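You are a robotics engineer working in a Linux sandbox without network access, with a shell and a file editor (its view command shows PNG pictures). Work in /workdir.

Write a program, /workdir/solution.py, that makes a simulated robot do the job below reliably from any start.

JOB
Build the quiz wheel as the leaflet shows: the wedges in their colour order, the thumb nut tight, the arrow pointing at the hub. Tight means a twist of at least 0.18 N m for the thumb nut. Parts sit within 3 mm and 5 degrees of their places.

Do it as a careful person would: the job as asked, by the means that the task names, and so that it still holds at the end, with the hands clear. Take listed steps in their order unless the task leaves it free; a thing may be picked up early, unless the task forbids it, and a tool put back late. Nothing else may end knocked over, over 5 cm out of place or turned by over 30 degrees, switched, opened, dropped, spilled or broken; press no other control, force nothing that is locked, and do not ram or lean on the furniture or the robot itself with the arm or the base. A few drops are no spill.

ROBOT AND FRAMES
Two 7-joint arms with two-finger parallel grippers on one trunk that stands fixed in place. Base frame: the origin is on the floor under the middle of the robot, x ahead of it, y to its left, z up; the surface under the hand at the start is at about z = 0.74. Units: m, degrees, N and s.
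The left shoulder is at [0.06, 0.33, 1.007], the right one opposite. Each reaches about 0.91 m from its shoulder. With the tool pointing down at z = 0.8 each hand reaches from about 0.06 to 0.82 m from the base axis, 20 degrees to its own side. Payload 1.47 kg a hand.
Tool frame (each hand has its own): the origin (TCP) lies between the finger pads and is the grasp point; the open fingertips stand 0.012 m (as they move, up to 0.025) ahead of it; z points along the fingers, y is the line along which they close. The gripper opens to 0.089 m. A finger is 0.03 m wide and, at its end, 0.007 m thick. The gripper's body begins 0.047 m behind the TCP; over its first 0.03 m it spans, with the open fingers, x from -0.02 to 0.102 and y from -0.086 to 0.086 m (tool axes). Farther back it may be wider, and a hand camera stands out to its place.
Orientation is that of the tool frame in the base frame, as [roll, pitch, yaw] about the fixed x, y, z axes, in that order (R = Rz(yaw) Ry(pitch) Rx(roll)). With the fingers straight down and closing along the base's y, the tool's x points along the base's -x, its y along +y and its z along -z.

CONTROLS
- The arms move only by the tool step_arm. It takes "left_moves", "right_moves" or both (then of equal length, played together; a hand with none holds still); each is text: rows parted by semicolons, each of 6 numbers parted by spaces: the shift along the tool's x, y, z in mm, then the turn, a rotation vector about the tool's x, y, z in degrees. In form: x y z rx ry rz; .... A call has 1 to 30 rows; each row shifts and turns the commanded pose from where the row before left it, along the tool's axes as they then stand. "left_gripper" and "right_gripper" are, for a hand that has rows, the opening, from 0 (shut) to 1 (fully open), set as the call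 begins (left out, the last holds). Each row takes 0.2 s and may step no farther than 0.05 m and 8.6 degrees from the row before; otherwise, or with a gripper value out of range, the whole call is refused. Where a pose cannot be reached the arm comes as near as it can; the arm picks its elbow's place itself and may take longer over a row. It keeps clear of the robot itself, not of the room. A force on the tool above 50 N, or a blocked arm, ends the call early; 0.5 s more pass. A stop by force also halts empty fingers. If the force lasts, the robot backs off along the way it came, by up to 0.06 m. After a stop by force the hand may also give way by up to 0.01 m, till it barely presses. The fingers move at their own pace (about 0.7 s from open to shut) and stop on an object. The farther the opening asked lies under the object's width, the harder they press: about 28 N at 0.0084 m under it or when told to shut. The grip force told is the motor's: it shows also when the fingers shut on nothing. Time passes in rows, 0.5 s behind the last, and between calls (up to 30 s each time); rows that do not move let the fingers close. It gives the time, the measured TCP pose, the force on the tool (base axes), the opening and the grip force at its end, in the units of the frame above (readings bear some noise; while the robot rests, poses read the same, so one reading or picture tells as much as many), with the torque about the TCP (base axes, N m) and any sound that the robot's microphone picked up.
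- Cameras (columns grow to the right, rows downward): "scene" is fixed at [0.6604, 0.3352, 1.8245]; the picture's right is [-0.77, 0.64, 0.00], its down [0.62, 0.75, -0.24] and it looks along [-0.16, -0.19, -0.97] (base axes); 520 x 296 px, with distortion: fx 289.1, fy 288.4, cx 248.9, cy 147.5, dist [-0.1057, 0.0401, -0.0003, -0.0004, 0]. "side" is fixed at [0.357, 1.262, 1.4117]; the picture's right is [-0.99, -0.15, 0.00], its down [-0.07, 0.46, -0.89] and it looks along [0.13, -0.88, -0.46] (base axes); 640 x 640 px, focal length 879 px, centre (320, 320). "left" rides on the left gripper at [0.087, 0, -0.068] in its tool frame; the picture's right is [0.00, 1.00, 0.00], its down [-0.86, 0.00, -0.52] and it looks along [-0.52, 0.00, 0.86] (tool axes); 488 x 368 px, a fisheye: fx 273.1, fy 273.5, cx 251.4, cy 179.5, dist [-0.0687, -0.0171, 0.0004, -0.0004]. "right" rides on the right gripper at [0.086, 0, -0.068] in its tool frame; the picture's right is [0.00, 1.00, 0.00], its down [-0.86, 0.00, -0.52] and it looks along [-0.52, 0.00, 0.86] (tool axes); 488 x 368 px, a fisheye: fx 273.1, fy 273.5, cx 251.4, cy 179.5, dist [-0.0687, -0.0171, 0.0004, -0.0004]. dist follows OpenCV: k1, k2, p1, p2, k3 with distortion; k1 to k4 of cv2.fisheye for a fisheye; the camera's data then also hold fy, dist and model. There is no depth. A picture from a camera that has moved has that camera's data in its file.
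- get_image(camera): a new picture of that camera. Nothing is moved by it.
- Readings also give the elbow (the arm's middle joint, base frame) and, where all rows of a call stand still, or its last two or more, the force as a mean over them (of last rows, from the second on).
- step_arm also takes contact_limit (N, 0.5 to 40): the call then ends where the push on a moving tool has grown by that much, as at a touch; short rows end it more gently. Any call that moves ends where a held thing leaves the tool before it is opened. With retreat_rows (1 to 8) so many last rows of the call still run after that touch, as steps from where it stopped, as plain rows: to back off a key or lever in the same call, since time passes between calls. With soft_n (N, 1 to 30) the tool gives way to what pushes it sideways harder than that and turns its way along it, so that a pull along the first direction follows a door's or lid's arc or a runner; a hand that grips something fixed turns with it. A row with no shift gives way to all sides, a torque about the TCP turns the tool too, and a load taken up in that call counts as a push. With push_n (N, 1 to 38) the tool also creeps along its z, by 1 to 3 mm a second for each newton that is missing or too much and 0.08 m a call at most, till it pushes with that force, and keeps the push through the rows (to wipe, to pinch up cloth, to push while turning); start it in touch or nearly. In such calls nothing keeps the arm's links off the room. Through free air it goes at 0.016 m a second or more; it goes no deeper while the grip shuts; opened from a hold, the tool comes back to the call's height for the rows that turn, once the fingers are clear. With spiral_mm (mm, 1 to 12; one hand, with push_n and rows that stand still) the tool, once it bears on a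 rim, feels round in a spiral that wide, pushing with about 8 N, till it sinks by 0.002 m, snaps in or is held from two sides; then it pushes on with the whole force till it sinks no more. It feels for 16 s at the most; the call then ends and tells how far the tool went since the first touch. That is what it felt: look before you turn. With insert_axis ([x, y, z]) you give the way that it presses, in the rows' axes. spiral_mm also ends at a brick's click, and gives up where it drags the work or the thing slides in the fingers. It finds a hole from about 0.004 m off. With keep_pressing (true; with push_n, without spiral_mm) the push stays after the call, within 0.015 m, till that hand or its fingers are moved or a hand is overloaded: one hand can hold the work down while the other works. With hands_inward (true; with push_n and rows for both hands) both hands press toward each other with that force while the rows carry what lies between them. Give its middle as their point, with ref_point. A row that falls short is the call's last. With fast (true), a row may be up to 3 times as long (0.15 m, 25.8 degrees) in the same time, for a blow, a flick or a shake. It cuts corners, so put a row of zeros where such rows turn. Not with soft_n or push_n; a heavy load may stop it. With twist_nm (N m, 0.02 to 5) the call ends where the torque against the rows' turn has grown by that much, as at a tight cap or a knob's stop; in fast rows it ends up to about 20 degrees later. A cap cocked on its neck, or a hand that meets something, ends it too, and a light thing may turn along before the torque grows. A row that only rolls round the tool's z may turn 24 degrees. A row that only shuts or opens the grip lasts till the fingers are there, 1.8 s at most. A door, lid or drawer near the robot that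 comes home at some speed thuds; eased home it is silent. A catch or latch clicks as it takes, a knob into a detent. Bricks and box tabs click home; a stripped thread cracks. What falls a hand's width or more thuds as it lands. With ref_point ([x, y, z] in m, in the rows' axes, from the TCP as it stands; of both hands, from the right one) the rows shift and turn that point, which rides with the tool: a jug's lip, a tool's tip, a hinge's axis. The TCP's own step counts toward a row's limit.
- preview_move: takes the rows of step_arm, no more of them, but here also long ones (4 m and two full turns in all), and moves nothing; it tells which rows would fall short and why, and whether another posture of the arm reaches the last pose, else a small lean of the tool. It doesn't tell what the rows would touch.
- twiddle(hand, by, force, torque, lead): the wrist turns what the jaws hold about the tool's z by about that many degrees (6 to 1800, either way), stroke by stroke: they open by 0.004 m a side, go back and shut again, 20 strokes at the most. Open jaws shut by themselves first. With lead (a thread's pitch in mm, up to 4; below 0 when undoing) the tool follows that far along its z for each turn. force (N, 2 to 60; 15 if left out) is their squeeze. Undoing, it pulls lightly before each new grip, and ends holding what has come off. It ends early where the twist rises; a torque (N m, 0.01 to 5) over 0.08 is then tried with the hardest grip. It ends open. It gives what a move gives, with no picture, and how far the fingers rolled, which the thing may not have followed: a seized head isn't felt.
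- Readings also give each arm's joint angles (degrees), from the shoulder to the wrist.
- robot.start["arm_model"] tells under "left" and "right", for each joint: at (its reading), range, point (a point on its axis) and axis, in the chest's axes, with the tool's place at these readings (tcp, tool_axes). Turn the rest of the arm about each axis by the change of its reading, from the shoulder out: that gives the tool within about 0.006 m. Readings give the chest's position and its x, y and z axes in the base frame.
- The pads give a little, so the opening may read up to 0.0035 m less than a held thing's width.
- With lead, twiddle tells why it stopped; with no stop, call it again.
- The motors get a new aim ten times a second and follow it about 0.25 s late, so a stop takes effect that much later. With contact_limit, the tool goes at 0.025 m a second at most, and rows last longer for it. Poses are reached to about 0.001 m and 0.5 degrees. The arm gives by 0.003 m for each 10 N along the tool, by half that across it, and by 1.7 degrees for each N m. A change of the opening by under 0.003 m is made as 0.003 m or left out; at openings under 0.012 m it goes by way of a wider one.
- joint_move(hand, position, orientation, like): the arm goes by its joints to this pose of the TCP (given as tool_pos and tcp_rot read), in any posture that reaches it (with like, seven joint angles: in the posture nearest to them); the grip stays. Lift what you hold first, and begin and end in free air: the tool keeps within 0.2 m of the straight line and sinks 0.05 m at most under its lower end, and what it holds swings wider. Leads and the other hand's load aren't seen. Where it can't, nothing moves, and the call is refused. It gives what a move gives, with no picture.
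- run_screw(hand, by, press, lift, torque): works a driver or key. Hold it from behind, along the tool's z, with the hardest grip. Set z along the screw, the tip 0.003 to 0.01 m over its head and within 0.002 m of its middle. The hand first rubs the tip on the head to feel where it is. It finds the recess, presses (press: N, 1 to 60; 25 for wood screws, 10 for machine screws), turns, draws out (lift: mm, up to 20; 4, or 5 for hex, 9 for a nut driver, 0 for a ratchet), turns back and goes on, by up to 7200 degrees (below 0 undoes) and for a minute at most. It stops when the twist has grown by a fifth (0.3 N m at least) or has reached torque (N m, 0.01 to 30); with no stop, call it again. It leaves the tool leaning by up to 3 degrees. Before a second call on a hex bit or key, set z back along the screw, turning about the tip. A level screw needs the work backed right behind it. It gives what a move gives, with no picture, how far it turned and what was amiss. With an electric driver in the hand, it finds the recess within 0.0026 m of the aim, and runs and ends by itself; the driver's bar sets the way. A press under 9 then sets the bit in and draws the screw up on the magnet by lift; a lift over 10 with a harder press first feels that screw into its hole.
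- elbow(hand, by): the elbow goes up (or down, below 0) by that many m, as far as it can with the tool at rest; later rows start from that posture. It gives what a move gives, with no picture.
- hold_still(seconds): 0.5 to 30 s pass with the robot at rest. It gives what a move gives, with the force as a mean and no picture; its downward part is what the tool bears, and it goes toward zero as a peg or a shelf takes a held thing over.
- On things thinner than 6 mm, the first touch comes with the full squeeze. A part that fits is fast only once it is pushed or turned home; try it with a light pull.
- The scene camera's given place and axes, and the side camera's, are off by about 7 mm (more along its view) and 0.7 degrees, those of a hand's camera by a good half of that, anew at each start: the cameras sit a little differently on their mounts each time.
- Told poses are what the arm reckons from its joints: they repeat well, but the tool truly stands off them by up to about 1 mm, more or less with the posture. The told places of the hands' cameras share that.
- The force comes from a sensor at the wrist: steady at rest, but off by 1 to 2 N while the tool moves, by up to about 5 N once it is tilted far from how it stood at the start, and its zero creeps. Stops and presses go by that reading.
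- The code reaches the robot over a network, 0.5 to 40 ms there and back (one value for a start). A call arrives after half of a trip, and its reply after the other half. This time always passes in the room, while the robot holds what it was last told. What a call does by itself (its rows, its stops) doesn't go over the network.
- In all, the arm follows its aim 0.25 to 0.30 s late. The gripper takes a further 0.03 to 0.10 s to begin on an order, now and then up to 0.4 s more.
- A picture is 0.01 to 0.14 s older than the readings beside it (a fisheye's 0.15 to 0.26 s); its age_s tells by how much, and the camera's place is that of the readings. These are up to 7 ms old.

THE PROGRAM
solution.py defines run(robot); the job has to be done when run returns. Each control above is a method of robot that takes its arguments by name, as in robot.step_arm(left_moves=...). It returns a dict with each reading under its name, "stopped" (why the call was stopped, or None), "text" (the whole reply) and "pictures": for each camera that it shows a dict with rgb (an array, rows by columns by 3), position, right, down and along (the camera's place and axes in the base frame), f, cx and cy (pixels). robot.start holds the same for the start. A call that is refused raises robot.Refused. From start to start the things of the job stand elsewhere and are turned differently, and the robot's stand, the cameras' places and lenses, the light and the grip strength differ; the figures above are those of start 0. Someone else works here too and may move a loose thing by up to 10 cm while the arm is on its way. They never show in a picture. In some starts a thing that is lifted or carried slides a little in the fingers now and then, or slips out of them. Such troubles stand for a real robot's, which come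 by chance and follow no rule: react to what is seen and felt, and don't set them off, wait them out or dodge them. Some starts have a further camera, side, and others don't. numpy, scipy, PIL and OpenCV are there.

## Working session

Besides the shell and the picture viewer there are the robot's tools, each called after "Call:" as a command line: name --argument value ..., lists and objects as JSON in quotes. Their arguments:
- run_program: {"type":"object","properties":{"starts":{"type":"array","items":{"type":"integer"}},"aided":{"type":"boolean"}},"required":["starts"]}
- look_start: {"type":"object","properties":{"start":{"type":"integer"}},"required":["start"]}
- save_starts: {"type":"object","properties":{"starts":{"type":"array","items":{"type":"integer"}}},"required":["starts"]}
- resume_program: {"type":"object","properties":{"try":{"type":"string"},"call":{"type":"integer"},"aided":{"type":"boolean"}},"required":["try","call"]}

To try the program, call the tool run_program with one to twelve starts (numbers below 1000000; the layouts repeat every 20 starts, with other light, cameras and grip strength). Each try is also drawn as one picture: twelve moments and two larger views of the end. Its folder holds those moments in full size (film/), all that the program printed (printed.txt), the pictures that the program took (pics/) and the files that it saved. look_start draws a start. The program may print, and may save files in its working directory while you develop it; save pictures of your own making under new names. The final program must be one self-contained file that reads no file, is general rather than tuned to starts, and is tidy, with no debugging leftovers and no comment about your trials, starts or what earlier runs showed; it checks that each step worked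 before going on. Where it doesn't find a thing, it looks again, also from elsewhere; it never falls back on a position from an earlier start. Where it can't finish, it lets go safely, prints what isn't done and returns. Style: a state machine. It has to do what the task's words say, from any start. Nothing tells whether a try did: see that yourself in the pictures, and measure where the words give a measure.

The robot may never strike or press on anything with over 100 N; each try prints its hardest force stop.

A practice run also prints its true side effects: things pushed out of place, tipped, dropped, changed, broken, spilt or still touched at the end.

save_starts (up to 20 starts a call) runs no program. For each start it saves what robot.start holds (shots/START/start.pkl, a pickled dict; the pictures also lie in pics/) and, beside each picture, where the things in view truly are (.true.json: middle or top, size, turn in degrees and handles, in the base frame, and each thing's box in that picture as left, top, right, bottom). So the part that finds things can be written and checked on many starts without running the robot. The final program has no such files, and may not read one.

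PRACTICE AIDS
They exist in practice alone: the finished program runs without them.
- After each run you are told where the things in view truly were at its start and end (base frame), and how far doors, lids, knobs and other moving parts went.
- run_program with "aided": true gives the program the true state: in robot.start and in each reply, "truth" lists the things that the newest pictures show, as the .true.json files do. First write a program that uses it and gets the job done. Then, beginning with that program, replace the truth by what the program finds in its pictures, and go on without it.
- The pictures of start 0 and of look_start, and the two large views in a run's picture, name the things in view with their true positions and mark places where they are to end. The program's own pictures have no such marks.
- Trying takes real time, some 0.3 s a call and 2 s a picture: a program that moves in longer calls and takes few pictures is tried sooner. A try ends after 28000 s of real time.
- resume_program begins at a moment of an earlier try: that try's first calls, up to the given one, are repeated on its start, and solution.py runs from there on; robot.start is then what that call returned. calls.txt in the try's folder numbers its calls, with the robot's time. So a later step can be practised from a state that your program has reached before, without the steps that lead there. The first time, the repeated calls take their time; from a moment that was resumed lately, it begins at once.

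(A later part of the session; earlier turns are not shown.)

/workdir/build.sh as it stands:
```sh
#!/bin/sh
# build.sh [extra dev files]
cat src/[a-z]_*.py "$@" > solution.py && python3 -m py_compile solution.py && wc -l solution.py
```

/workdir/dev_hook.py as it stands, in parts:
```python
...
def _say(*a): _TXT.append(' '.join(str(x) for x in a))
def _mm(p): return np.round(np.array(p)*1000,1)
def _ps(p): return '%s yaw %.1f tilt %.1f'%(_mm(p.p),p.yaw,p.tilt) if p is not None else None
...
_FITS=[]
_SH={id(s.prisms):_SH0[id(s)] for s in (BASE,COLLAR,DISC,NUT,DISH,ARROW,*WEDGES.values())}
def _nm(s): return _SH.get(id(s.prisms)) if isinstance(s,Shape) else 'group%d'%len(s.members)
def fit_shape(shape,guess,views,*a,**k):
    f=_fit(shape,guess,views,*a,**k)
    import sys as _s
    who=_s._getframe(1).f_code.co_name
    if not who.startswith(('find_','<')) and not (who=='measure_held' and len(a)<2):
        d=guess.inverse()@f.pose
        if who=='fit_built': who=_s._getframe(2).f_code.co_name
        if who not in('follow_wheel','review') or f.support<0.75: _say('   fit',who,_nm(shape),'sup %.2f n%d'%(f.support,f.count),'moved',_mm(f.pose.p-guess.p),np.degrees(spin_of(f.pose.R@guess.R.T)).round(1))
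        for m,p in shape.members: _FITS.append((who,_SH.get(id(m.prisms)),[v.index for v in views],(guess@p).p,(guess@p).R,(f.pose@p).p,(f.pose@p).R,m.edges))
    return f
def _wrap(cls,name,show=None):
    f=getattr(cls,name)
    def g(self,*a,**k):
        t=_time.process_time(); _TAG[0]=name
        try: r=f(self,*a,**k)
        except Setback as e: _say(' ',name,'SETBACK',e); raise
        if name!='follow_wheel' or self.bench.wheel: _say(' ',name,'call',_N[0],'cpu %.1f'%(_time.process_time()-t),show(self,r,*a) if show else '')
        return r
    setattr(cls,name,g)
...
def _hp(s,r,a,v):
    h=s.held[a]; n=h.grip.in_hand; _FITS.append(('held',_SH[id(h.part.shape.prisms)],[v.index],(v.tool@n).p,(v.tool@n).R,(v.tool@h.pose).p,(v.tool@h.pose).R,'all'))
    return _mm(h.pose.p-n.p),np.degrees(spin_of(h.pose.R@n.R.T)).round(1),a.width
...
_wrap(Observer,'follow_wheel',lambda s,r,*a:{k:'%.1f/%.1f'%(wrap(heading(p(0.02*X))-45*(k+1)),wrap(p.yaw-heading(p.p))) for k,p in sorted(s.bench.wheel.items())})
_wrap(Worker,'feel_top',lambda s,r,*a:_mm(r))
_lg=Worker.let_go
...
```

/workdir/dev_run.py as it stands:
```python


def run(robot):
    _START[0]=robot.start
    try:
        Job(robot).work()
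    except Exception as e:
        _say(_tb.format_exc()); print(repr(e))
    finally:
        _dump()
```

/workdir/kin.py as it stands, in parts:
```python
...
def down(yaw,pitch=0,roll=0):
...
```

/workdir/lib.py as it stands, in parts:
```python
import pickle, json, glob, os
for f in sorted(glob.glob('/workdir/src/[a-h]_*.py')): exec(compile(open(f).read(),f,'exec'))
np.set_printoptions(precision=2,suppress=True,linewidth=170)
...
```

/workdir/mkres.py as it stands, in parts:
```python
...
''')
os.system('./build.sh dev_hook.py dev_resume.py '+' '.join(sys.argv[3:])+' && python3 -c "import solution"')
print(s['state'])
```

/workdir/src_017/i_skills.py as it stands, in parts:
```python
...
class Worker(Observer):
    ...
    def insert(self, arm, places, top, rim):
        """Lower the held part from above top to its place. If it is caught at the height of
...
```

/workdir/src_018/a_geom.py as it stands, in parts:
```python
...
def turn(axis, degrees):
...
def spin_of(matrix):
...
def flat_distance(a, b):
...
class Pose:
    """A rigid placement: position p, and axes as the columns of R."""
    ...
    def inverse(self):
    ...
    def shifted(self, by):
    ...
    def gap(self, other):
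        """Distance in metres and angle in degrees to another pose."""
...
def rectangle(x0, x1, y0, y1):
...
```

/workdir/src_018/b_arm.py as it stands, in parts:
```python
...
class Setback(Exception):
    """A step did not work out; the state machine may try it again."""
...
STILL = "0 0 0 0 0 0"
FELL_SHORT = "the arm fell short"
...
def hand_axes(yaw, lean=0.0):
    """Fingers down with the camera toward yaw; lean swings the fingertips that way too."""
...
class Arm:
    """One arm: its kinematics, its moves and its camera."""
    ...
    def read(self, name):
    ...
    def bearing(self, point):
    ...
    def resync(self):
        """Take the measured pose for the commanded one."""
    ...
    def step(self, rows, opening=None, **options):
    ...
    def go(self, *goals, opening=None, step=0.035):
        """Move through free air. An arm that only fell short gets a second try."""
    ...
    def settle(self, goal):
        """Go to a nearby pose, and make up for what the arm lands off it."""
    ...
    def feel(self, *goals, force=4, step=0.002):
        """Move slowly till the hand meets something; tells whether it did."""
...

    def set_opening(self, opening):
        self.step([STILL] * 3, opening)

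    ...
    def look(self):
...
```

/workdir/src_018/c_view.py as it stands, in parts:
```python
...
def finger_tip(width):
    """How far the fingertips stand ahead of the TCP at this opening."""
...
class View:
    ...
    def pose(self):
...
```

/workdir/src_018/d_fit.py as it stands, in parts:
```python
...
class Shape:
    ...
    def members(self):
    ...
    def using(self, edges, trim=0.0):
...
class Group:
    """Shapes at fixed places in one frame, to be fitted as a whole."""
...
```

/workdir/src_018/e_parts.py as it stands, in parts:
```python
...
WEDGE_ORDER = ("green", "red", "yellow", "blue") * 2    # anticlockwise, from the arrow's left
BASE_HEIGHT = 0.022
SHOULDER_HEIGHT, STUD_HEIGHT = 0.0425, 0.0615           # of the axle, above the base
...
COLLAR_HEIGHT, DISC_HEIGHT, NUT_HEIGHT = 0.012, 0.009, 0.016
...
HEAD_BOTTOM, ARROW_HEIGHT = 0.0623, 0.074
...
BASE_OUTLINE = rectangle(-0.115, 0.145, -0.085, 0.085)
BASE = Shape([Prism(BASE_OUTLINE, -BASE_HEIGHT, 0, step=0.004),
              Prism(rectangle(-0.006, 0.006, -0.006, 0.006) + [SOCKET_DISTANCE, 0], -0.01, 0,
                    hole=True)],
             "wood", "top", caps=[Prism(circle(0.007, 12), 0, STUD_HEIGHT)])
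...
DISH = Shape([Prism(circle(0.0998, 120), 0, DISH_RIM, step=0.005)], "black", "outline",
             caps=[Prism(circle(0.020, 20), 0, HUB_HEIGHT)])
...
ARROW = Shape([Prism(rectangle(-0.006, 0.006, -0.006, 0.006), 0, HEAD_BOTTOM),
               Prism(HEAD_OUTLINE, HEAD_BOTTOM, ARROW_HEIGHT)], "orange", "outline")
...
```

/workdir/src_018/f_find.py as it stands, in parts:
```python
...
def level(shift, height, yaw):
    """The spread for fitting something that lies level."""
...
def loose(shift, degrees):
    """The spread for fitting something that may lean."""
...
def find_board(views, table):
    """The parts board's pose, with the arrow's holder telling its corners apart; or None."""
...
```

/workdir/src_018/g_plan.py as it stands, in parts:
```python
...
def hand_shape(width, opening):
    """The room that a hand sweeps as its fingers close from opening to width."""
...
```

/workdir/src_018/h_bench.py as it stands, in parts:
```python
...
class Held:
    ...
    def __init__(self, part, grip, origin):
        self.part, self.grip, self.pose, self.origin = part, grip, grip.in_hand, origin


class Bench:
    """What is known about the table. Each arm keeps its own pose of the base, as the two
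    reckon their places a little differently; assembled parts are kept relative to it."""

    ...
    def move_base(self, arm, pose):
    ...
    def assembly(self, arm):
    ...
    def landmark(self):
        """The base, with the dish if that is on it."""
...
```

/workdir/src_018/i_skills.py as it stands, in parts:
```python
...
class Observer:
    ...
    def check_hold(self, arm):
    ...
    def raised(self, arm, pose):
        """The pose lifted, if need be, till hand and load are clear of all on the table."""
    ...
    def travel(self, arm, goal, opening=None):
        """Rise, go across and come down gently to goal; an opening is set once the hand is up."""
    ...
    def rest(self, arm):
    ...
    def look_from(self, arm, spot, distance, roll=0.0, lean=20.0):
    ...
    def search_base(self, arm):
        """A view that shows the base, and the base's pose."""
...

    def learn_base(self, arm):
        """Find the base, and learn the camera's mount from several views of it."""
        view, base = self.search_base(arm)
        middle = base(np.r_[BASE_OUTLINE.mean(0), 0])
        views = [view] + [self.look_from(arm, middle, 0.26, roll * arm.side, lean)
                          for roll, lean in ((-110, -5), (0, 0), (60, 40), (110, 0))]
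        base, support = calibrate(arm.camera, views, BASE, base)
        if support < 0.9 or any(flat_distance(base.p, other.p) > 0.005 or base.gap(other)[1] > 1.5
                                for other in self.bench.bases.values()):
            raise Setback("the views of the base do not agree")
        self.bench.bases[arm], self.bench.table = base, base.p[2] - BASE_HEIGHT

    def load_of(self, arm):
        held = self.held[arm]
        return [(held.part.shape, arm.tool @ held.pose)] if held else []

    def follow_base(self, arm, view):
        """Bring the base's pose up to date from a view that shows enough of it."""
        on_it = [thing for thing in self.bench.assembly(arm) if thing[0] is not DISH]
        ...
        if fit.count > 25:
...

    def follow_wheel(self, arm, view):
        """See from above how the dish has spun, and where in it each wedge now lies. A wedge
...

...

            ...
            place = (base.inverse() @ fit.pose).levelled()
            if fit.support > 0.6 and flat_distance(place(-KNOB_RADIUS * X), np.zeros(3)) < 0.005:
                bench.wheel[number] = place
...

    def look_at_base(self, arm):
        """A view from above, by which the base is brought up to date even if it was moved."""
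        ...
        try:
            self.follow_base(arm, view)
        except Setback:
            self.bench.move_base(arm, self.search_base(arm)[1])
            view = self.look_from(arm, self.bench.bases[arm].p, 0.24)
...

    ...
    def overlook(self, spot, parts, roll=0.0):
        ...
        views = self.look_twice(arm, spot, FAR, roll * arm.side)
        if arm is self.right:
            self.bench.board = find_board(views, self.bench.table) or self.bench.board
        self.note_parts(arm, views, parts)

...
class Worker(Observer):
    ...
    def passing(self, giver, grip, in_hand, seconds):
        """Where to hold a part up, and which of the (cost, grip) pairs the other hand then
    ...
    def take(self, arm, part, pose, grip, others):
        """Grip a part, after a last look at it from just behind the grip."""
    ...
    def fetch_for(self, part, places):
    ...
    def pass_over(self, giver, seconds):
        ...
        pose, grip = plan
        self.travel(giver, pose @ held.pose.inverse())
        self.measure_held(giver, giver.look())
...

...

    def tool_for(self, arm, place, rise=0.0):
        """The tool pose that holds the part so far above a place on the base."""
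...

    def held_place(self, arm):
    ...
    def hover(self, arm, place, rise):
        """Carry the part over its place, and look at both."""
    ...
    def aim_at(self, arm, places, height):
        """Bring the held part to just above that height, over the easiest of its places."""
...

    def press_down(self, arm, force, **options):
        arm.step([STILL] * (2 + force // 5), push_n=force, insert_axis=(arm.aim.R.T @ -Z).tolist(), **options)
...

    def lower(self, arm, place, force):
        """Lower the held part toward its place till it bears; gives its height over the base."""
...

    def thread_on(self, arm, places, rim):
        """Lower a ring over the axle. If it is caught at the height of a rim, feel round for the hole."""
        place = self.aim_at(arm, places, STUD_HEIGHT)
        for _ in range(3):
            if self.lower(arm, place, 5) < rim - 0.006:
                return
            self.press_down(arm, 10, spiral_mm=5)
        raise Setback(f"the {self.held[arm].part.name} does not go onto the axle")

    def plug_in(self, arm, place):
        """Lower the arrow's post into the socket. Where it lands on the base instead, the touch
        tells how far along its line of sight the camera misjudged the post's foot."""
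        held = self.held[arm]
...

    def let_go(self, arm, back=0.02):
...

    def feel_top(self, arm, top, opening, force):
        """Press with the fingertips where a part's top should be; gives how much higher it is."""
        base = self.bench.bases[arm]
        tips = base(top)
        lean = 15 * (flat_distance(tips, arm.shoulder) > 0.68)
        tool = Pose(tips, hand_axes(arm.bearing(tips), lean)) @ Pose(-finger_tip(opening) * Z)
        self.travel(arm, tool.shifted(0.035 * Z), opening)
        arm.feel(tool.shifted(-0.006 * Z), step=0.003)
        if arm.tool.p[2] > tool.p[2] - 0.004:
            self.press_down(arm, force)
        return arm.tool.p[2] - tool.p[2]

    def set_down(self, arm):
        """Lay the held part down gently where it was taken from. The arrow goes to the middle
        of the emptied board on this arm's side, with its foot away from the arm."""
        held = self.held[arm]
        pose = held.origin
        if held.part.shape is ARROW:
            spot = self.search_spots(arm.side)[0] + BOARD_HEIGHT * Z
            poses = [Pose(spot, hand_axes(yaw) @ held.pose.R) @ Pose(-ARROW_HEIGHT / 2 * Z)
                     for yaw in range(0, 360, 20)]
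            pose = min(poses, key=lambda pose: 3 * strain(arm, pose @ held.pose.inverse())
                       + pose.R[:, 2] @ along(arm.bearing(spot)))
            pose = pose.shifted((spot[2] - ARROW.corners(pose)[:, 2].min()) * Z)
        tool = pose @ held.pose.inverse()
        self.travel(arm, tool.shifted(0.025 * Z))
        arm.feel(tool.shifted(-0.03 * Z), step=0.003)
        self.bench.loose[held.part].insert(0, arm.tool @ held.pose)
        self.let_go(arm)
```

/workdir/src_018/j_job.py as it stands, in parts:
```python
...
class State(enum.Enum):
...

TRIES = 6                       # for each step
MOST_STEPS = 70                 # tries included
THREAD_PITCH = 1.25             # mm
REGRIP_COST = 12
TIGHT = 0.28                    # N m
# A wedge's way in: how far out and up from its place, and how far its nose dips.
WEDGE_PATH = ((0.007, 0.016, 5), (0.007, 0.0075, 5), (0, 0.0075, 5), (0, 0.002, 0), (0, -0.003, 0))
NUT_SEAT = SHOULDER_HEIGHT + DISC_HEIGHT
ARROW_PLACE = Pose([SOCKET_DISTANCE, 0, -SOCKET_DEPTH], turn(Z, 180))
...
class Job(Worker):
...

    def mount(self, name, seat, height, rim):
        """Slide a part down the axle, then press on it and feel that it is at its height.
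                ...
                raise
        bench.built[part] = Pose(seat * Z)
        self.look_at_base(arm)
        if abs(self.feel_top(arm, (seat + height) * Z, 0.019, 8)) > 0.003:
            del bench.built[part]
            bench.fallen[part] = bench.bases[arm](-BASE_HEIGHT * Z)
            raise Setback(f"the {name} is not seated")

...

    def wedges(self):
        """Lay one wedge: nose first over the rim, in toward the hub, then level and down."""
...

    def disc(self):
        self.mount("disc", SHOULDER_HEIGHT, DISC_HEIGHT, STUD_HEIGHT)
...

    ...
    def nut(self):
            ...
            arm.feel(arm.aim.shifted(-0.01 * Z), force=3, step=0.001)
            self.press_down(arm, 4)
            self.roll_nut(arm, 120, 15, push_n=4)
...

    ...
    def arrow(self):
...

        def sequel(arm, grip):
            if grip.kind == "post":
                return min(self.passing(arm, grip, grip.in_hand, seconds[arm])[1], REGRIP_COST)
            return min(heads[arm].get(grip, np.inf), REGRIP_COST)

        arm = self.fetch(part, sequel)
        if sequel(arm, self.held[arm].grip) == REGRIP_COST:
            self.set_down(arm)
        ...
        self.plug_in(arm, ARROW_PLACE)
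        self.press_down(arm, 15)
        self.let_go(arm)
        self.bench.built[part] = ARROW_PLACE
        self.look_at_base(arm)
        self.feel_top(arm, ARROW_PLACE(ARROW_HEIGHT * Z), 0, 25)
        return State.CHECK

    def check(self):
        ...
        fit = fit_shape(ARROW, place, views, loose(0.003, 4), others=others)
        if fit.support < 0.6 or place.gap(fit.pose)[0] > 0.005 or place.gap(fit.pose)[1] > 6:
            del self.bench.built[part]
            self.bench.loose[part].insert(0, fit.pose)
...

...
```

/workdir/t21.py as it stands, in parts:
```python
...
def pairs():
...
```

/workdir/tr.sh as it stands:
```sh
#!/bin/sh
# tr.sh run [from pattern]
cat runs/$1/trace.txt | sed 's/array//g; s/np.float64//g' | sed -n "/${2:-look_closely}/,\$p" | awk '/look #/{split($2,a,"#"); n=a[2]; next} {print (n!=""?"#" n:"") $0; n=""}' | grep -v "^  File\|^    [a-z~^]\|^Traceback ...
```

```bash
cd /workdir && cat > ed.py <<'E'
import os
def _f(f): return '/workdir/'+(f if '.' in f else 'src/%s.py'%f)
def sub(f,*pairs):
    f=_f(f); s=open(f).read()
    for a,b in zip(pairs[::2],pairs[1::2]):
        assert s.count(a)==1,(f,a,s.count(a))
        s=s.replace(a,b)
    open(f,'w').write(s)
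def between(f,a,b,new):
    f=_f(f); s=open(f).read(); i=s.index(a); j=s.index(b,i) if b else len(s)
    open(f,'w').write(s[:i]+new+s[j:])
E
python3 e.py; python3 t37.py | head -50
```

```text
gen                        med [-0.1 -0.1  0.7 -0.3 -0.1] sd [0.6 0.5 0.9 1.1 0.4] sup 0.97 low 0 bad 6 0.0s
     018_start100 33 red [ 0.7 -0.2 -0.2 -3.7 -0.9] tilt 4 0.97 70 [ 2.4 -0.5  1.4] [ 0.1 -0.5 -6.1]
     018_start102 94 blue [-0.6 -0.2  1.2  2.   0. ] tilt 0 0.99 75 [ 0.7 -0.1  1.2] [ 0.1  1.8 -0. ]
     018_start107 40 red [ 0.2  0.6  1.3 -3.3 -0.2] tilt 7 0.98 75 [ 2.2 -0.3  3.1] [-0.2 -3.7 -1.8]
     018_start113 33 red [ 1.4 -0.2 -0.8 -2.4 -0. ] tilt 3 1.00 67 [ 1.5 -0.3  0.8] [ 0.1 -0.6 -1.2]
     018_start113 39 yellow [ 0.1  1.3  2.3  4.6 -1. ] tilt 1 0.96 72 [2.2 0.2 2.8] [ 0.9 -5.5  1.8]
     018_start113 45 blue [-0.4  0.3  0.1  2.2  0.2] tilt 0 0.97 70 [ 0.5 -0.1  0.9] [ 0.2  2.1 -0. ]
gen                        med [-0.1 -0.1  0.5 -0.1 -0. ] sd [0.6 0.5 0.8 1.1 0.4] sup 0.97 low 0 bad 9 0.0s
collar 14 med [ 0.2 -0.3  0.6 -0.2] sd [0.5 0.4 0.9 3.2] sup 0.79 [('102', 53, '0.83', array([ 0.2,  0.6,  0.6, -9.7]), 10), ('116', 111, '0.76', array([ 0.8, -0.1,  1. , -8.3]), 9)]
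disc 13 med [-0.   0.3  0.2  0.3] sd [0.6 0.5 0.9 1. ] sup 0.87 [('102', 145, '0.88', array([-0.4,  0.4,  2.6,  2. ]), 0), ('110', 100, '0.89', array([-1.7,  0.6,  0.3,  1.1]), 0)]
nut 12 med [-0.4  0.2  0.5 -1.3] sd [0.4 0.8 0.9 0.7] sup 0.79 [('110', 107, '0.70', array([-1. ,  2.1, -0.2, -1.6]), 2)]
dish 12 med [ 0.4 -0.  -1.2  0.4] sd [0.6 0.5 1.1 0.6] sup 0.93 [('113', 22, '0.87', array([ 1.9, -1.2, -1.6,  0.1]), 0)]
arrow 11 med [ 0.4  0.1 -0.3 -0.1] sd [1.1 0.6 1.  0.9] sup 0.85 [('104', 104, '0.88', array([ 2.6,  0.3, -1.3, -0. ]), 5), ('116', 245, '0.89', array([-2. , -0.6,  1.8, -0.1]), 1)]
start100 [108] 0.94 0.89 139 [ 1.1 -0.9  1.8] [ 0.2 -3.4  0.4] [ 1.1  0.5 -0.3] [ 1.2  0.5 -0.5] 0.6s
base 1.0 [-12.32   1.86   0.12]
start102 [163] 0.96 0.95 139 [-0.3  0.7 -2.5] [-0.4 -1.2 -0.1] [-0.  -0.3  0.4] [-0.  -0.3  0.4] 0.1s
start105 [101] 0.86 0.91 136 [-2.1  0.1  0.2] [ 0.2  0.3 -0.6] [-0.7  0.5  2.5] [-0.9  0.3  2.4] 0.7s
start108 [106] 0.80 0.99 151 [ 0.7 -0.5  6.9] [ 0.3 33.5 -2.4] [-0.1 -0.3 -0.6] [ 0.2 -0.1 -1. ] 1.4s
start108 [110] 0.80 0.99 148 [ 0.6 -0.9  6.7] [ 0.2 33.9 -1.8] [ 0.  -0.1 -0.8] [ 0.1 -0.  -0.9] 1.3s
start108 [114] 0.78 0.94 160 [ 1.5 -0.   8.5] [ 0.7 41.3 -1.5] [ 0.3 -0.3 -0.6] [ 0.5 -0.2 -1. ] 1.3s
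start108 [118] 0.81 0.98 160 [0.3 0.3 7.3] [ 0.2 37.7 -0.9] [ 0.4 -0.3 -0.6] [ 0.8  0.1 -1.2] 1.2s
start108 [122] 0.84 0.99 155 [ 0.5 -0.5  8.1] [ 0.6 42.1 -1.4] [ 0.3  0.  -0.1] [ 0.4  0.1 -0.4] 1.2s
start110 [114] 0.78 0.90 129 [ 1.2  1.4 -1.4] [ 0.1  3.7 -0.1] [-1.9  0.2 -0.3] [-2.   0.4 -0. ] 1.2s
start112 [105] 0.89 0.90 135 [-0.7  1.4  1.1] [ 0.2 -0.  -0.4] [-1.4  2.   0.6] [-0.7  2.5  0.9] 0.7s
start113 [99] 0.76 0.76 139 [ 1.   0.7 -2.2] [ 0.4 -2.  -1.4] [-0.7  0.2  0.7] [-0.7  0.7  1.1] 1.3s
start115 [97] 0.91 0.91 136 [ 0.3 -1.1 -2.2] [ 0.7 -1.2 -0.7] [-0.7 -0.6  0.8] [-0.6 -0.7  0.8] 0.1s
base 1.0 [-9.32 -2.4   0.02]
start116 [243] 0.91 0.96 138 [ 0.6 -1.4  0.9] [-0.2  3.2  0.1] [1.3 0.5 0.1] [ 0.4  0.6 -0. ] 0.1s
start119 [99] 0.92 0.79 141 [-1.9 -0.2  0.1] [ 0.  -0.1 -1.6] [-1.1  3.2  1. ] [-0.7  2.5  0.4] 0.7s
```

```bash
cd /workdir && cat > e.py <<'E'
from ed import *
between('i_skills','    def learn_base(self, arm):','    def load_of(self, arm):','''    def feel_top(self, arm, top, opening, force):
        """Press with the fingertips where a top should be; gives how much higher it is."""
        tool = Pose(top + finger_tip(opening) * Z, hand_axes(arm.bearing(top)))
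        self.travel(arm, tool.shifted(0.035 * Z), opening)
        if arm.feel(tool.shifted(-0.012 * Z), step=0.003):
            arm.press_down(force)
        return arm.tool.p[2] - tool.p[2]

    def learn_base(self, arm):
        """Find the base, feel its height, and learn the camera's mount from several views of it."""
        view, base = self.search_base(arm)
        corners = base(np.c_[rectangle(-0.07, 0.07, -0.05, 0.05), np.zeros(4)])
        nearest = corners[np.argmin(flat_distance(corners, arm.shoulder))]
        base = base.shifted(self.feel_top(arm, nearest, 0, 3) * Z)
        middle = base(np.r_[BASE_OUTLINE.mean(0), 0])
        views = [view] + [self.look_from(arm, middle, 0.26, roll * arm.side, lean)
                          for roll, lean in ((-110, -5), (0, 0), (60, 40), (110, 0))]
        base, support = calibrate(arm.camera, views, BASE, base)
        if support < 0.88 or any(base.gap(other)[0] > 0.005 or base.gap(other)[1] > 1.5
                                 for other in self.bench.bases.values()):
            raise Setback("the views of the base do not agree")
        self.bench.bases[arm], self.bench.table = base, base.p[2] - BASE_HEIGHT

''')
between('i_skills','    def follow_base(self, arm, view):','    def follow_wheel(','''    def follow_base(self, arm, view, sure):
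        """Bring the base's pose up to date from a view that shows enough of it."""
        on_it = [thing for thing in self.bench.assembly(arm) if thing[0] is not DISH]
        fit = track(self.bench.landmark(), [self.bench.bases[arm]], view, level(0.003, 0.0001, 2),
                    on_it + self.load_of(arm))
        if fit.count > 25:
            if fit.support < sure:
                raise Setback("the base is not where it was")
            self.bench.move_base(arm, fit.pose)

''')
sub('i_skills','if fit.support > 0.6 and flat_distance(place(','if fit.support > 0.5 and flat_distance(place(',
'''            self.follow_base(arm, view)
        except Setback:''','''            self.follow_base(arm, view, 0.75)
        except Setback:''',
'''            self.follow_base(arm, view)
        self.follow_wheel(arm, view)''','''            self.follow_base(arm, view, 0.6)
        self.follow_wheel(arm, view)''',
'''        if arm is self.right:
            self.bench.board = find_board(views, self.bench.table) or self.bench.board
''','''        board = arm is self.right and find_board(views, self.bench.table)
        if board and board.p[1] < self.bench.middle[1]:
            self.bench.board = board
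''')
between('i_skills','        self.travel(giver, pose @ held.pose.inverse())','    def tool_for(','''        planned = held.pose
        self.travel(giver, pose @ planned.inverse())
        self.travel(taker, pose @ grip.tool @ Pose(-0.08 * Z), grip.opening)
        if not self.measure_held(giver, taker.look()) or planned.gap(held.pose)[1] > 8:
            raise Setback(f"the {held.part.name} has shifted in the fingers")
        self.take(taker, held.part, giver.tool @ held.pose, grip, held.fingers(giver.tool))
        self.let_go(giver, 0.08)
        self.rest(giver)
        return taker

    def measure_held(self, arm, view):
        """See, with either hand's camera, how the part really sits in the fingers; it may have
        slid or swung between the pads. Tells whether it showed well enough."""
        self.check_hold(arm)
        held, tool = self.held[arm], arm.tool
        pads = tool @ Pose((finger_tip(held.grip.width) - 0.008) * Z)
        place = pads.inverse() @ tool @ held.pose
        slide = 0.002 if held.part.shape is ARROW else 0.001
        if view.camera is arm.camera:
            shape, aside, swing, fingers = held.part.as_held, 0.0003, 12, []
        else:
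            shape, aside, swing, fingers = held.part.shape, slide, 60, held.fingers(tool)
        guesses = [pads @ Pose(R=turn(Y, angle)) for angle in sorted(range(-swing, swing + 1, 12), key=abs)]
        fit = track(Group([(shape, place)]), guesses, view, [slide, aside, slide, 0.4, 2, 3], fingers, tool.R)
        shows = fit.count > 45 and fit.support > 0.5
        if shows:
            held.pose = tool.inverse() @ fit.pose @ place
        return shows

''')
sub('i_skills','''        self.follow_base(arm, view)
        return view
''','''        self.follow_base(arm, view, 0.5)
''')
between('i_skills','    def press_down(self, arm, force, **options):','    def lower(','')
between('i_skills','    def thread_on(','    def plug_in(','''    def thread_on(self, arm, places, rim):
        """Lower a ring over the axle. If it stays caught on a rim under a push, feel round for the hole."""
        place = self.aim_at(arm, places, STUD_HEIGHT)
        for _ in range(4):
            if self.lower(arm, place, 5) < rim - 0.006:
                return
            arm.press_down(8)
            if self.held_place(arm).p[2] > rim - 0.003:
                arm.press_down(10, spiral_mm=5)
        raise Setback(f"the {self.held[arm].part.name} does not go onto the axle")

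''')
between('i_skills','''    def feel_top(self, arm, top, opening, force):
        """Press with the fingertips where a part's top''','    def set_down(','')
sub('i_skills','''        self.travel(arm, tool.shifted(0.025 * Z))
        arm.feel(tool.shifted(-0.03 * Z), step=0.003)
''','''        self.travel(arm, self.raised(arm, tool))
        arm.feel(tool.shifted(-0.03 * Z), step=0.004)
        self.check_hold(arm)
''')
sub('b_arm','''    def set_opening(self, opening):''','''    def press_down(self, force, **options):
        self.step([STILL] * (2 + force // 5), push_n=force, insert_axis=(self.aim.R.T @ -Z).tolist(), **options)
        self.resync()

    def set_opening(self, opening):''')
sub('h_bench','''        self.part, self.grip, self.pose, self.origin = part, grip, grip.in_hand, origin
''','''        self.part, self.grip, self.pose, self.origin = part, grip, grip.in_hand, origin

    def fingers(self, tool):
        """The hand, as something that hides the part from the other hand's camera."""
        return [(hand_shape(self.grip.width, self.grip.width), tool)]
''')
# job
sub('j_job','TRIES = 6 ','TRIES = 9 ','MOST_STEPS = 70','MOST_STEPS = 80',
'''# A wedge's way in: how far out and up from its place, and how far its nose dips.
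WEDGE_PATH = ((0.007, 0.016, 5), (0.007, 0.0075, 5), (0, 0.0075, 5), (0, 0.002, 0), (0, -0.003, 0))
''','',
'self.feel_top(arm, (seat + height) * Z, 0.019, 8)','self.height_on_axle(arm, seat + height, 8)',
'''    def mount(self, name''','''    def height_on_axle(self, arm, height, force):
        """How far above that height the topmost part on the axle stands, felt on both sides of the axle."""
        self.look_at_base(arm)
        return self.feel_top(arm, self.bench.bases[arm](height * Z), 0.019, force)

    def mount(self, name''',
'''        bench.built[part] = Pose(seat * Z)
        self.look_at_base(arm)
''','''        bench.built[part] = Pose(seat * Z)
''')
between('j_job','    def wedges(self):','    def disc(self):','''    def slide_in(self, arm, slot):
        """A wedge goes in nose first over the dish's rim, up to the hub, then level and down."""
        def tool(out, up, dip):
            return self.tool_for(arm, slot @ Pose([out, 0, up], turn(Y, -dip)))

        arm.settle(tool(0.007, 0.016, 5))
        off = arm.aim.p - tool(0.007, 0.016, 5).p
        arm.feel(tool(0.007, 0.0075, 5).shifted(off), tool(-0.003, 0.0075, 5).shifted(off), step=0.0007)
        off = (arm.aim.p - tool(0, 0.0075, 5).p) * [1, 1, 0]
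        arm.feel(tool(0, 0.002, 0).shifted(off), tool(0, -0.003, 0).shifted(off), step=0.0012)
        self.check_hold(arm)
        if self.held_place(arm).p[2] > slot.p[2] + 0.0035:
            raise Setback(f"the {self.held[arm].part.name} does not go into the dish")
        arm.go(arm.aim.shifted(0.0022 * Z))
        self.let_go(arm, 0.035)

    def wedges(self):
        """Lay the next wedge, and see that it lies flat in its place."""
        bench = self.bench
        number = next((k for k in range(len(WEDGE_ORDER)) if k not in bench.wheel), None)
        if number is None:
            return State.DISC
        part, slot = self.parts[f"{WEDGE_ORDER[number]} wedge"], bench.slot(number)
        arm = self.fetch_for(part, [slot])
        self.hover(arm, slot, 0.02)
        self.slide_in(arm, slot)
        bench.wheel[number] = slot
        views = [arm.look(), self.look_at_base(arm)]
        if number not in bench.wheel:
            raise Setback(f"the {part.name} is not in its place")
        place = bench.wheel.pop(number)
        flat = bench.bases[arm] @ place
        fit = fit_shape(part.shape.using("top"), flat, views, [0.002, 0.002, 0.002, 4, 4, 3],
                        (5, 3, 2, 2), bench.assembly(arm))
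        if (part.shape.corners(fit.pose) - part.shape.corners(flat))[:, 2].max() > 0.0048:
            bench.loose[part].insert(0, fit.pose)
            raise Setback(f"the {part.name} does not lie flat in the dish")
        bench.wheel[number] = place
        return State.WEDGES

''')
sub('j_job','self.press_down(arm, 4)','arm.press_down(4)',
'''        self.look_at_base(arm)
        top = (NUT_SEAT + NUT_HEIGHT) * Z
        rise = self.feel_top(arm, top, 0.019, 3)
''','''        rise = self.height_on_axle(arm, NUT_SEAT + NUT_HEIGHT, 3)
''','''        self.look_at_base(arm)
        if self.feel_top(arm, top, 0.019, 3) > 0.003:
''','''        if self.height_on_axle(arm, NUT_SEAT + NUT_HEIGHT, 3) > 0.003:
''',
'''        def sequel(arm, grip):
            if grip.kind == "post":
                return min(self.passing(arm, grip, grip.in_hand, seconds[arm])[1], REGRIP_COST)
''','''        def sequel(arm, grip, in_hand=None):
            if grip.kind == "post":
                return min(self.passing(arm, grip, in_hand or grip.in_hand, seconds[arm])[1], REGRIP_COST)
''','if sequel(arm, self.held[arm].grip) ==','if sequel(arm, self.held[arm].grip, self.held[arm].pose) ==',
'''        self.press_down(arm, 15)
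        self.let_go(arm)
        self.bench.built[part] = ARROW_PLACE
        self.look_at_base(arm)
        self.feel_top(arm, ARROW_PLACE(ARROW_HEIGHT * Z), 0, 25)
''','''        arm.press_down(15)
        self.check_hold(arm)
        self.let_go(arm)
        self.bench.built[part] = ARROW_PLACE
''',
'''        if fit.support < 0.6 or place.gap(fit.pose)[0] > 0.005 or place.gap(fit.pose)[1] > 6:
''','''        astray = np.linalg.norm(fit.pose(HEAD_BOTTOM * Z) - place(HEAD_BOTTOM * Z))
        if fit.support < 0.6 or astray > 0.0045 or place.gap(fit.pose)[1] > 6:
''')
# dev hook
sub('dev_hook.py',"_wrap(Worker,'feel_top'","_wrap(Observer,'feel_top'",
"    if not who.startswith(('find_','<')) and not (who=='measure_held' and len(a)<2):","    if not who.startswith(('find_','<','track')):",
"def _wrap(cls,name,show=None):",'''_track=track
def track(shape,guesses,view,*a,**k):
    import sys as _s
    f=_track(shape,guesses,view,*a,**k); who=_s._getframe(1).f_code.co_name; guess=guesses[0]
    _say('   fit',who,_nm(shape) if who!='measure_held' else _SH[id(shape.members[0][0].prisms)],'sup %.2f n%d'%(f.support,f.count),'moved',_mm(f.pose.p-guess.p),np.degrees(spin_of(f.pose.R@guess.R.T)).round(1))
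    for m,p in shape.members: _FITS.append((who,_SH.get(id(m.prisms)),[view.index],(guess@p).p,(guess@p).R,(f.pose@p).p,(f.pose@p).R,m.edges))
    return f
_follow=Arm.follow
def _dev_follow(self,poses,*a,**k):
    s=_follow(self,poses,*a,**k)
    if s==FELL_SHORT:
        r=self.rig.reading; _say('   SHORT call',_N[0],self.hand,len(poses),'from',_ps(poses[0]),'goal',_ps(poses[-1]),'at',_ps(self.tool),'joints',r[self.hand+'_joint angles'],'F',r[self.hand+'_force'],' / '.join(l for l in r['text'].split('\\n') if l and not l.startswith(('left_','right_','left joints','right joints','chest','time_s','truth','stopped')))[:300])
    return s
Arm.follow=_dev_follow
_cal=calibrate
def calibrate(camera,*a):
    r=_cal(camera,*a); _say('   calibrate sup %.2f'%r[1],_mm(camera.error)); return r
def _wrap(cls,name,show=None):''',
"(v.tool@n).p,(v.tool@n).R,(v.tool@h.pose).p,(v.tool@h.pose).R","(a.tool@n).p,(a.tool@n).R,(a.tool@h.pose).p,(a.tool@h.pose).R")
E
python3 e.py && ./build.sh dev_hook.py dev_run.py && python3 -c "import solution" && grep -n "press_down\|feel_top" src/*.py | cut -c1-140
```

```text
2046 solution.py
src/b_arm.py:184:    def press_down(self, force, **options):
src/i_skills.py:93:    def feel_top(self, arm, top, opening, force):
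src/i_skills.py:98:            arm.press_down(force)
src/i_skills.py:106:        base = base.shifted(self.feel_top(arm, nearest, 0, 3) * Z)
src/i_skills.py:416:            arm.press_down(8)
src/i_skills.py:418:                arm.press_down(10, spiral_mm=5)
src/j_job.py:55:        return self.feel_top(arm, self.bench.bases[arm](height * Z), 0.019, force)
src/j_job.py:142:            arm.press_down(4)
src/j_job.py:200:        arm.press_down(15)
```

Call:
run_program --starts '[108,102]' --aided true

```text
start 108: the program ran to its end; ended at 2205 s after 1559 calls; force stops 0; side effects: none; picture: runs/019_start108/film.png
truly, at the start (base frame, m): quiz wheel base middle [0.587, 0.067, 0.782], turned -87.0 degrees; bearing collar middle [0.569, -0.096, 0.758], turned 134.0 degrees; wheel dish middle [0.65, -0.242, 0.767], turned 90.0 degrees; blue wedge middle [0.707, 0.338, 0.761], turned -92.0 degrees; yellow wedge middle [0.707, 0.238, 0.761], turned -91.0 degrees; red wedge middle [0.456, 0.221, 0.76], turned 168.0 degrees; green wedge middle [0.512, 0.338, 0.761], turned -84.0 degrees; blue wedge middle [0.61, 0.338, 0.761], turned -99.0 degrees; yellow wedge middle [0.609, 0.238, 0.761], turned -93.0 degrees; red wedge middle [0.648, 0.463, 0.761], turned -138.0 degrees; green wedge middle [0.487, 0.531, 0.753], turned 164.0 degrees; hub disc middle [0.492, -0.202, 0.756], turned 90.0 degrees; arrow pointer middle [0.491, -0.081, 0.753], turned -58.0 degrees; thumb nut middle [0.492, -0.272, 0.76], turned 90.0 degrees; wedge board middle [0.61, 0.338, 0.744], turned -90.0 degrees; wheel parts board middle [0.61, -0.242, 0.758], turned -90.0 degrees
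truly, at the end (base frame, m): quiz wheel base middle [0.587, 0.067, 0.782], turned -87.0 degrees; bearing collar middle [0.572, 0.066, 0.768], turned 177.0 degrees; wheel dish middle [0.572, 0.066, 0.789], turned 113.0 degrees; blue wedge middle [0.708, 0.338, 0.761], turned -92.0 degrees; yellow wedge middle [0.658, 0.238, 0.769], turned -95.0 degrees; red wedge middle [0.456, 0.22, 0.76], turned 168.0 degrees; green wedge middle [0.612, 0.107, 0.792], turned -43.0 degrees; blue wedge middle [0.61, 0.338, 0.761], turned -99.0 degrees; yellow wedge middle [0.609, 0.238, 0.761], turned -92.0 degrees; red wedge middle [0.57, 0.122, 0.792], turned 4.0 degrees; green wedge middle [0.487, 0.531, 0.753], turned 164.0 degrees; hub disc middle [0.492, -0.202, 0.756], turned 90.0 degrees; arrow pointer middle [0.491, -0.081, 0.753], turned -58.0 degrees; thumb nut middle [0.492, -0.272, 0.76], turned 90.0 degrees; wedge board middle [0.61, 0.338, 0.744], turned -90.0 degrees; wheel parts board middle [0.61, -0.242, 0.758], turned -90.0 degrees
Setback while trying to lay the wedges in their colour order: the yellow wedge slipped out of the fingers.
Setback while trying to lay the wedges in their colour order: something is in the fingers' way at the yellow wedge.
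Setback while trying to lay the wedges in their colour order: the yellow wedge is nowhere in view.
Setback while trying to lay the wedges in their colour order: the yellow wedge is nowhere in view.
Setback while trying to lay the wedges in their colour order: something is in the fingers' way at the yellow wedge.
Setback while trying to lay the wedges in their colour order: something is in the fingers' way at the yellow wedge.
Setback while trying to lay the wedges in their colour order: something is in the fingers' way at the yellow wedge.
Setback while trying to lay the wedges in their colour order: something is in the fingers' way at the yellow wedge.
Setback while trying to lay the wedges in their colour order: something is in the fingers' way at the yellow wedge.
Not done: lay the wedges in their colour order; put the hub disc on; start the thumb nut on its thread; tighten the thumb nut; stand the arrow in its socket; check the finished wheel

start 102: the program ran to its end; ended at 1160 s after 607 calls; force stops 0; side effects: none; picture: runs/019_start102/film.png
truly, at the start (base frame, m): quiz wheel base middle [0.529, -0.085, 0.782], turned -94.0 degrees; bearing collar middle [0.538, -0.241, 0.758], turned 85.0 degrees; wheel dish middle [0.543, -0.38, 0.767], turned 94.0 degrees; blue wedge middle [0.606, 0.178, 0.761], turned -93.0 degrees; yellow wedge middle [0.604, 0.078, 0.761], turned -92.0 degrees; red wedge middle [0.368, 0.085, 0.761], turned 91.0 degrees; green wedge middle [0.41, 0.182, 0.761], turned -85.0 degrees; blue wedge middle [0.508, 0.18, 0.761], turned -100.0 degrees; yellow wedge middle [0.506, 0.08, 0.761], turned -94.0 degrees; red wedge middle [0.511, 0.316, 0.761], turned 169.0 degrees; green wedge middle [0.4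, 0.359, 0.753], turned -63.0 degrees; hub disc middle [0.383, -0.352, 0.756], turned 94.0 degrees; arrow pointer middle [0.406, -0.231, 0.749], turned 94.0 degrees; thumb nut middle [0.388, -0.422, 0.76], turned 94.0 degrees; wedge board middle [0.508, 0.18, 0.744], turned -91.0 degrees; wheel parts board middle [0.504, -0.383, 0.758], turned -86.0 degrees
truly, at the end (base frame, m): quiz wheel base middle [0.529, -0.086, 0.782], turned -93.0 degrees; bearing collar middle [0.514, -0.085, 0.768], turned 104.0 degrees; wheel dish middle [0.515, -0.085, 0.789], turned 131.0 degrees; blue wedge middle [0.571, -0.091, 0.792], turned -94.0 degrees; yellow wedge middle [0.478, -0.04, 0.792], turned 40.0 degrees; red wedge middle [0.509, -0.142, 0.792], turned 177.0 degrees; green wedge middle [0.559, -0.047, 0.792], turned -49.0 degrees; blue wedge middle [0.457, -0.079, 0.792], turned 84.0 degrees; yellow wedge middle [0.551, -0.129, 0.792], turned -139.0 degrees; red wedge middle [0.52, -0.028, 0.792], turned -4.0 degrees; green wedge middle [0.469, -0.121, 0.792], turned 129.0 degrees; hub disc middle [0.515, -0.085, 0.81], turned 75.0 degrees; arrow pointer middle [0.618, -0.092, 0.781], turned -93.0 degrees; thumb nut middle [0.514, -0.085, 0.822], turned 104.0 degrees; wheel parts board middle [0.503, -0.383, 0.758], turned -86.0 degrees; wedge board middle [0.508, 0.18, 0.744], turned -91.0 degrees
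Setback while trying to lay the wedges in their colour order: the red wedge slipped out of the fingers.
Setback while trying to stand the arrow in its socket: the arrow had to be moved before it can be gripped well.
The wheel is built.
```

```bash
cd /workdir && ./tr.sh 019_start108 "STATE WEDGES" 210 | grep -A60 -B8 "left the tool" | grep -v "follow_wheel\|follow_base" | head -64; python3 sm.py 019
```

```text
   fit wedges red sup 1.00 n131 moved [-0.7  0.5 -0.5] [ 0.1 -0.2  0.2]
STATE WEDGES call 196 t 329.6
#38   fit review blue sup 0.39 n210 moved [-2.   5.8 -7.6] [13.4 19.5  8.5]
  look_closely call 205 cpu 2.1 ('yellow wedge', '[699.  238.2 747.8] yaw -0.3 tilt 2.8')
  plan_grip call 205 cpu 0.7 ('round', 'cost 0.2 lean 3 roll -42 open 27')
#39   fit take yellow sup 0.79 n90 moved [ 0.1  0.4 -0.4] [-0.2 -0.2 -0.1]
   call 211 step_arm left {'contact_limit': 4} -> row 15 (left): touch [699.8 240.  783.8] F [-0.3, -0.4, 0.0] T [0.05, -0.06, 0.01] w 0.0272 t 353.4
  take call 212 cpu 0.1 ('yellow wedge', 0.0127, ([-1.2,  0. ,  0. ]))
   call 213 step_arm left {} -> row 4 (left): the held thing left the tool [700.  240.7 876.3] F [-0.4, -0.2, -0.5] T [0.04, -0.07, 0.01] w 0.0 t 356.3
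SETBACK WEDGES the yellow wedge slipped out of the fingers
STATE WEDGES call 218 t 361.4
#42  overlook call 224 cpu 3.8 (([700., 241., 740.]), '[ 610.1 -242.3  752.4] yaw 0.1 tilt 0.0', {'yellow wedge': [([639., 241., 760.]), ([600., 238., 748.])]})
#46   fit look_closely yellow sup 0.65 n412 moved [0.2 0.1 0.8] [ 0.5  1.1 -0.1]
#48   fit look_closely yellow sup 0.66 n412 moved [-0.1 -0.1  0.7] [-0.   0.2  0.1]
#50   fit look_closely yellow sup 0.64 n412 moved [ 0.4 -0.6  3. ] [ 4.2  4.7 -0.2]
  look_closely call 263 cpu 7.1 ('yellow wedge', None)
#58   fit look_closely yellow sup 0.77 n420 moved [-0.1 -0.1  0.3] [ 0.6  0.2 -0. ]
  look_closely call 303 cpu 7.9 ('yellow wedge', '[600.5 238.5 748.5] yaw -2.6 tilt 1.3')
  plan_grip call 303 cpu 1.1 ('round', 'cost 0.2 lean 1 roll -43 open 27')
#59   fit take yellow sup 0.56 n90 moved [ 1.5 -0.4 -0.1] [-0.4  0.5  0.3]
   call 309 step_arm left {'contact_limit': 4} -> row 12 (left): touch [602.  236.9 793. ] F [-0.4, -0.2, 0.3] T [0.04, -0.05, 0.01] w 0.0267 t 481.3
  take SETBACK something is in the fingers' way at the yellow wedge
SETBACK WEDGES something is in the fingers' way at the yellow wedge
STATE WEDGES call 314 t 486.6
#66   fit look_closely yellow sup 0.66 n412 moved [0.1 0.1 1. ] [0.2 1.8 0.1]
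#68   fit look_closely yellow sup 0.62 n412 moved [ 0.5 -0.8  3.4] [ 5.   5.1 -0.3]
  look_closely call 353 cpu 12.1 ('yellow wedge', None)
#70  overlook call 360 cpu 4.6 (([528., 357., 740.]), '[ 610.1 -242.3  752.4] yaw 0.1 tilt 0.0', {'yellow wedge': [([600., 239., 749.]), ([638., 242., 757.])]})
#76   fit look_closely yellow sup 0.65 n412 moved [ 0.  -0.   0.1] [-0.2  0.2  0.1]
#78   fit look_closely yellow sup 0.62 n412 moved [ 0.3 -0.3  2.3] [ 2.8  3.5 -0.2]
  look_closely call 399 cpu 9.8 ('yellow wedge', None)
#82   fit look_closely yellow sup 0.62 n412 moved [0.2 0.2 0.7] [ 0.6  1.  -0.1]
#84   fit look_closely yellow sup 0.65 n404 moved [-0.3 -0.2 -0.3] [ 0.  -1.1  0.1]
#86   fit look_closely yellow sup 0.63 n412 moved [ 0.3 -0.5  2.7] [ 3.5  3.6 -0.1]
  look_closely call 439 cpu 12.5 ('yellow wedge', None)
#88  overlook call 446 cpu 5.2 (([488., 187., 740.]), '[ 610.1 -242.3  752.4] yaw 0.1 tilt 0.0', {'yellow wedge': [([600., 238., 747.]), ([641., 243., 755.])]})
#94   fit look_closely yellow sup 0.65 n412 moved [-0.   0.   0.2] [-0.1  0.7  0.1]
#96   fit look_closely yellow sup 0.62 n412 moved [ 0.7 -0.6  3.1] [ 5.   4.8 -0.3]
  look_closely call 485 cpu 9.9 ('yellow wedge', None)
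#100   fit look_closely yellow sup 0.60 n412 moved [0.2 0.1 1.4] [ 0.6  1.8 -0.1]
#102   fit look_closely yellow sup 0.65 n404 moved [-0.2 -0.3 -0.2] [ 0.5 -0.5  0.1]
#104   fit look_closely yellow sup 0.63 n412 moved [ 0.2 -0.4  1.8] [ 2.5  1.9 -0.1]
  look_closely call 525 cpu 8.6 ('yellow wedge', None)
#106  overlook call 532 cpu 3.8 (([468., 507., 740.]), '[ 610.1 -242.3  752.4] yaw 0.1 tilt 0.0', {'yellow wedge': [([600., 240., 750.]), ([634., 249., 758.])]})
#112   fit look_closely yellow sup 0.65 n412 moved [0.1 0.  0.5] [0.1 0.8 0.1]
#114   fit look_closely yellow sup 0.62 n412 moved [ 0.4 -0.7  3.1] [ 4.5  4.6 -0.3]
  look_closely call 571 cpu 9.4 ('yellow wedge', None)
#120   fit look_closely yellow sup 0.62 n412 moved [-0.  -0.1  0.8] [-0.3  0.7  0.1]
#122   fit look_closely yellow sup 0.62 n412 moved [ 0.3 -0.3  2.1] [ 3.1  3.3 -0.2]
  look_closely call 609 cpu 9.9 ('yellow wedge', None)
#124  overlook call 616 cpu 4.0 (([668., 487., 740.]), '[ 610.1 -242.3  752.4] yaw 0.1 tilt 0.0', {'yellow wedge': [([644., 246., 747.])]})
#128   fit look_closely yellow sup 0.63 n412 moved [0.2 0.1 0.8] [ 0.4  1.1 -0. ]
#130   fit look_closely yellow sup 0.65 n412 moved [-0.2 -0.3  0.8] [0.1 0.7 0.1]
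#132   fit look_closely yellow sup 0.62 n412 moved [ 0.4 -0.4  2.6] [ 4.3  4.5 -0.3]
  look_closely call 655 cpu 10.2 ('yellow wedge', None)
#134  overlook call 662 cpu 3.7 (([668., 167., 740.]), '[ 610.1 -242.3  752.4] yaw 0.1 tilt 0.0', {'yellow wedge': [([601., 238., 748.]), ([640., 241., 759.])]})
#140   fit look_closely yellow sup 0.66 n412 moved [0.1 0.  0.1] [-0.   0.4  0.1]
#142   fit look_closely yellow sup 0.63 n412 moved [ 0.3 -0.5  2.5] [ 3.8  3.7 -0.2]
  look_closely call 701 cpu 15.6 ('yellow wedge', None)
#146   fit look_closely yellow sup 0.64 n412 moved [0.3 0.  1.3] [ 0.4  1.6 -0. ]
#148   fit look_closely yellow sup 0.67 n404 moved [-0.2 -0.1  0.6] [0.1 0.1 0.1]
#150   fit look_closely yellow sup 0.63 n412 moved [ 0.3 -0.4  1.8] [ 2.6  2.7 -0.1]
  look_closely call 741 cpu 12.3 ('yellow wedge', None)
   call 744 joint_move left {} ->  [ 350.1  440.7 1000.3] F [-0.6, 0.7, -0.5] T [-0.09, -0.11, -0.01] w 0.0885 t 1075.6
019_start102 ov4 lc0 SUR6.9 SUR-4.4 COL-0.0 DIS0.1 !WED:the red wedge slipped out of the fingers DIS1.2 pull:Y TIG8.4 r1090 r880 r85 T-0.1 TIG1.0 !ARR:the arrow had to be moved before it can be gri slid@ARR[-3.1, 0.8, -0.6][-0.0, -1.0, 0.2] chk sup 0.78 n204 [-1.4 -0.5 0.9] [-0.9 -0.7 -0.2]
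019_start108 ov19 lc25 SUR-0.4 SUR0.7 COL0.2 DIS0.1 !WED:the yellow wedge slipped out of the fingers !WED:something is in the fingers' way at the yellow !WED:the yellow wedge is nowhere in view !WED:the yellow wedge is nowhere in view !WED:something is in the fingers' way at the yellow !WED:something is in the fingers' way at the yellow !WED:something is in the fingers' way at the yellow !WED:something is in the fingers' way at the yellow !WED:something is in the fingers' way at the yellow
```

```bash
cd /workdir && C=1 B=340 Z=2 N=3 python3 vf.py 019_start108 38 39 43 46 58 59
```

```text
(no output)
```

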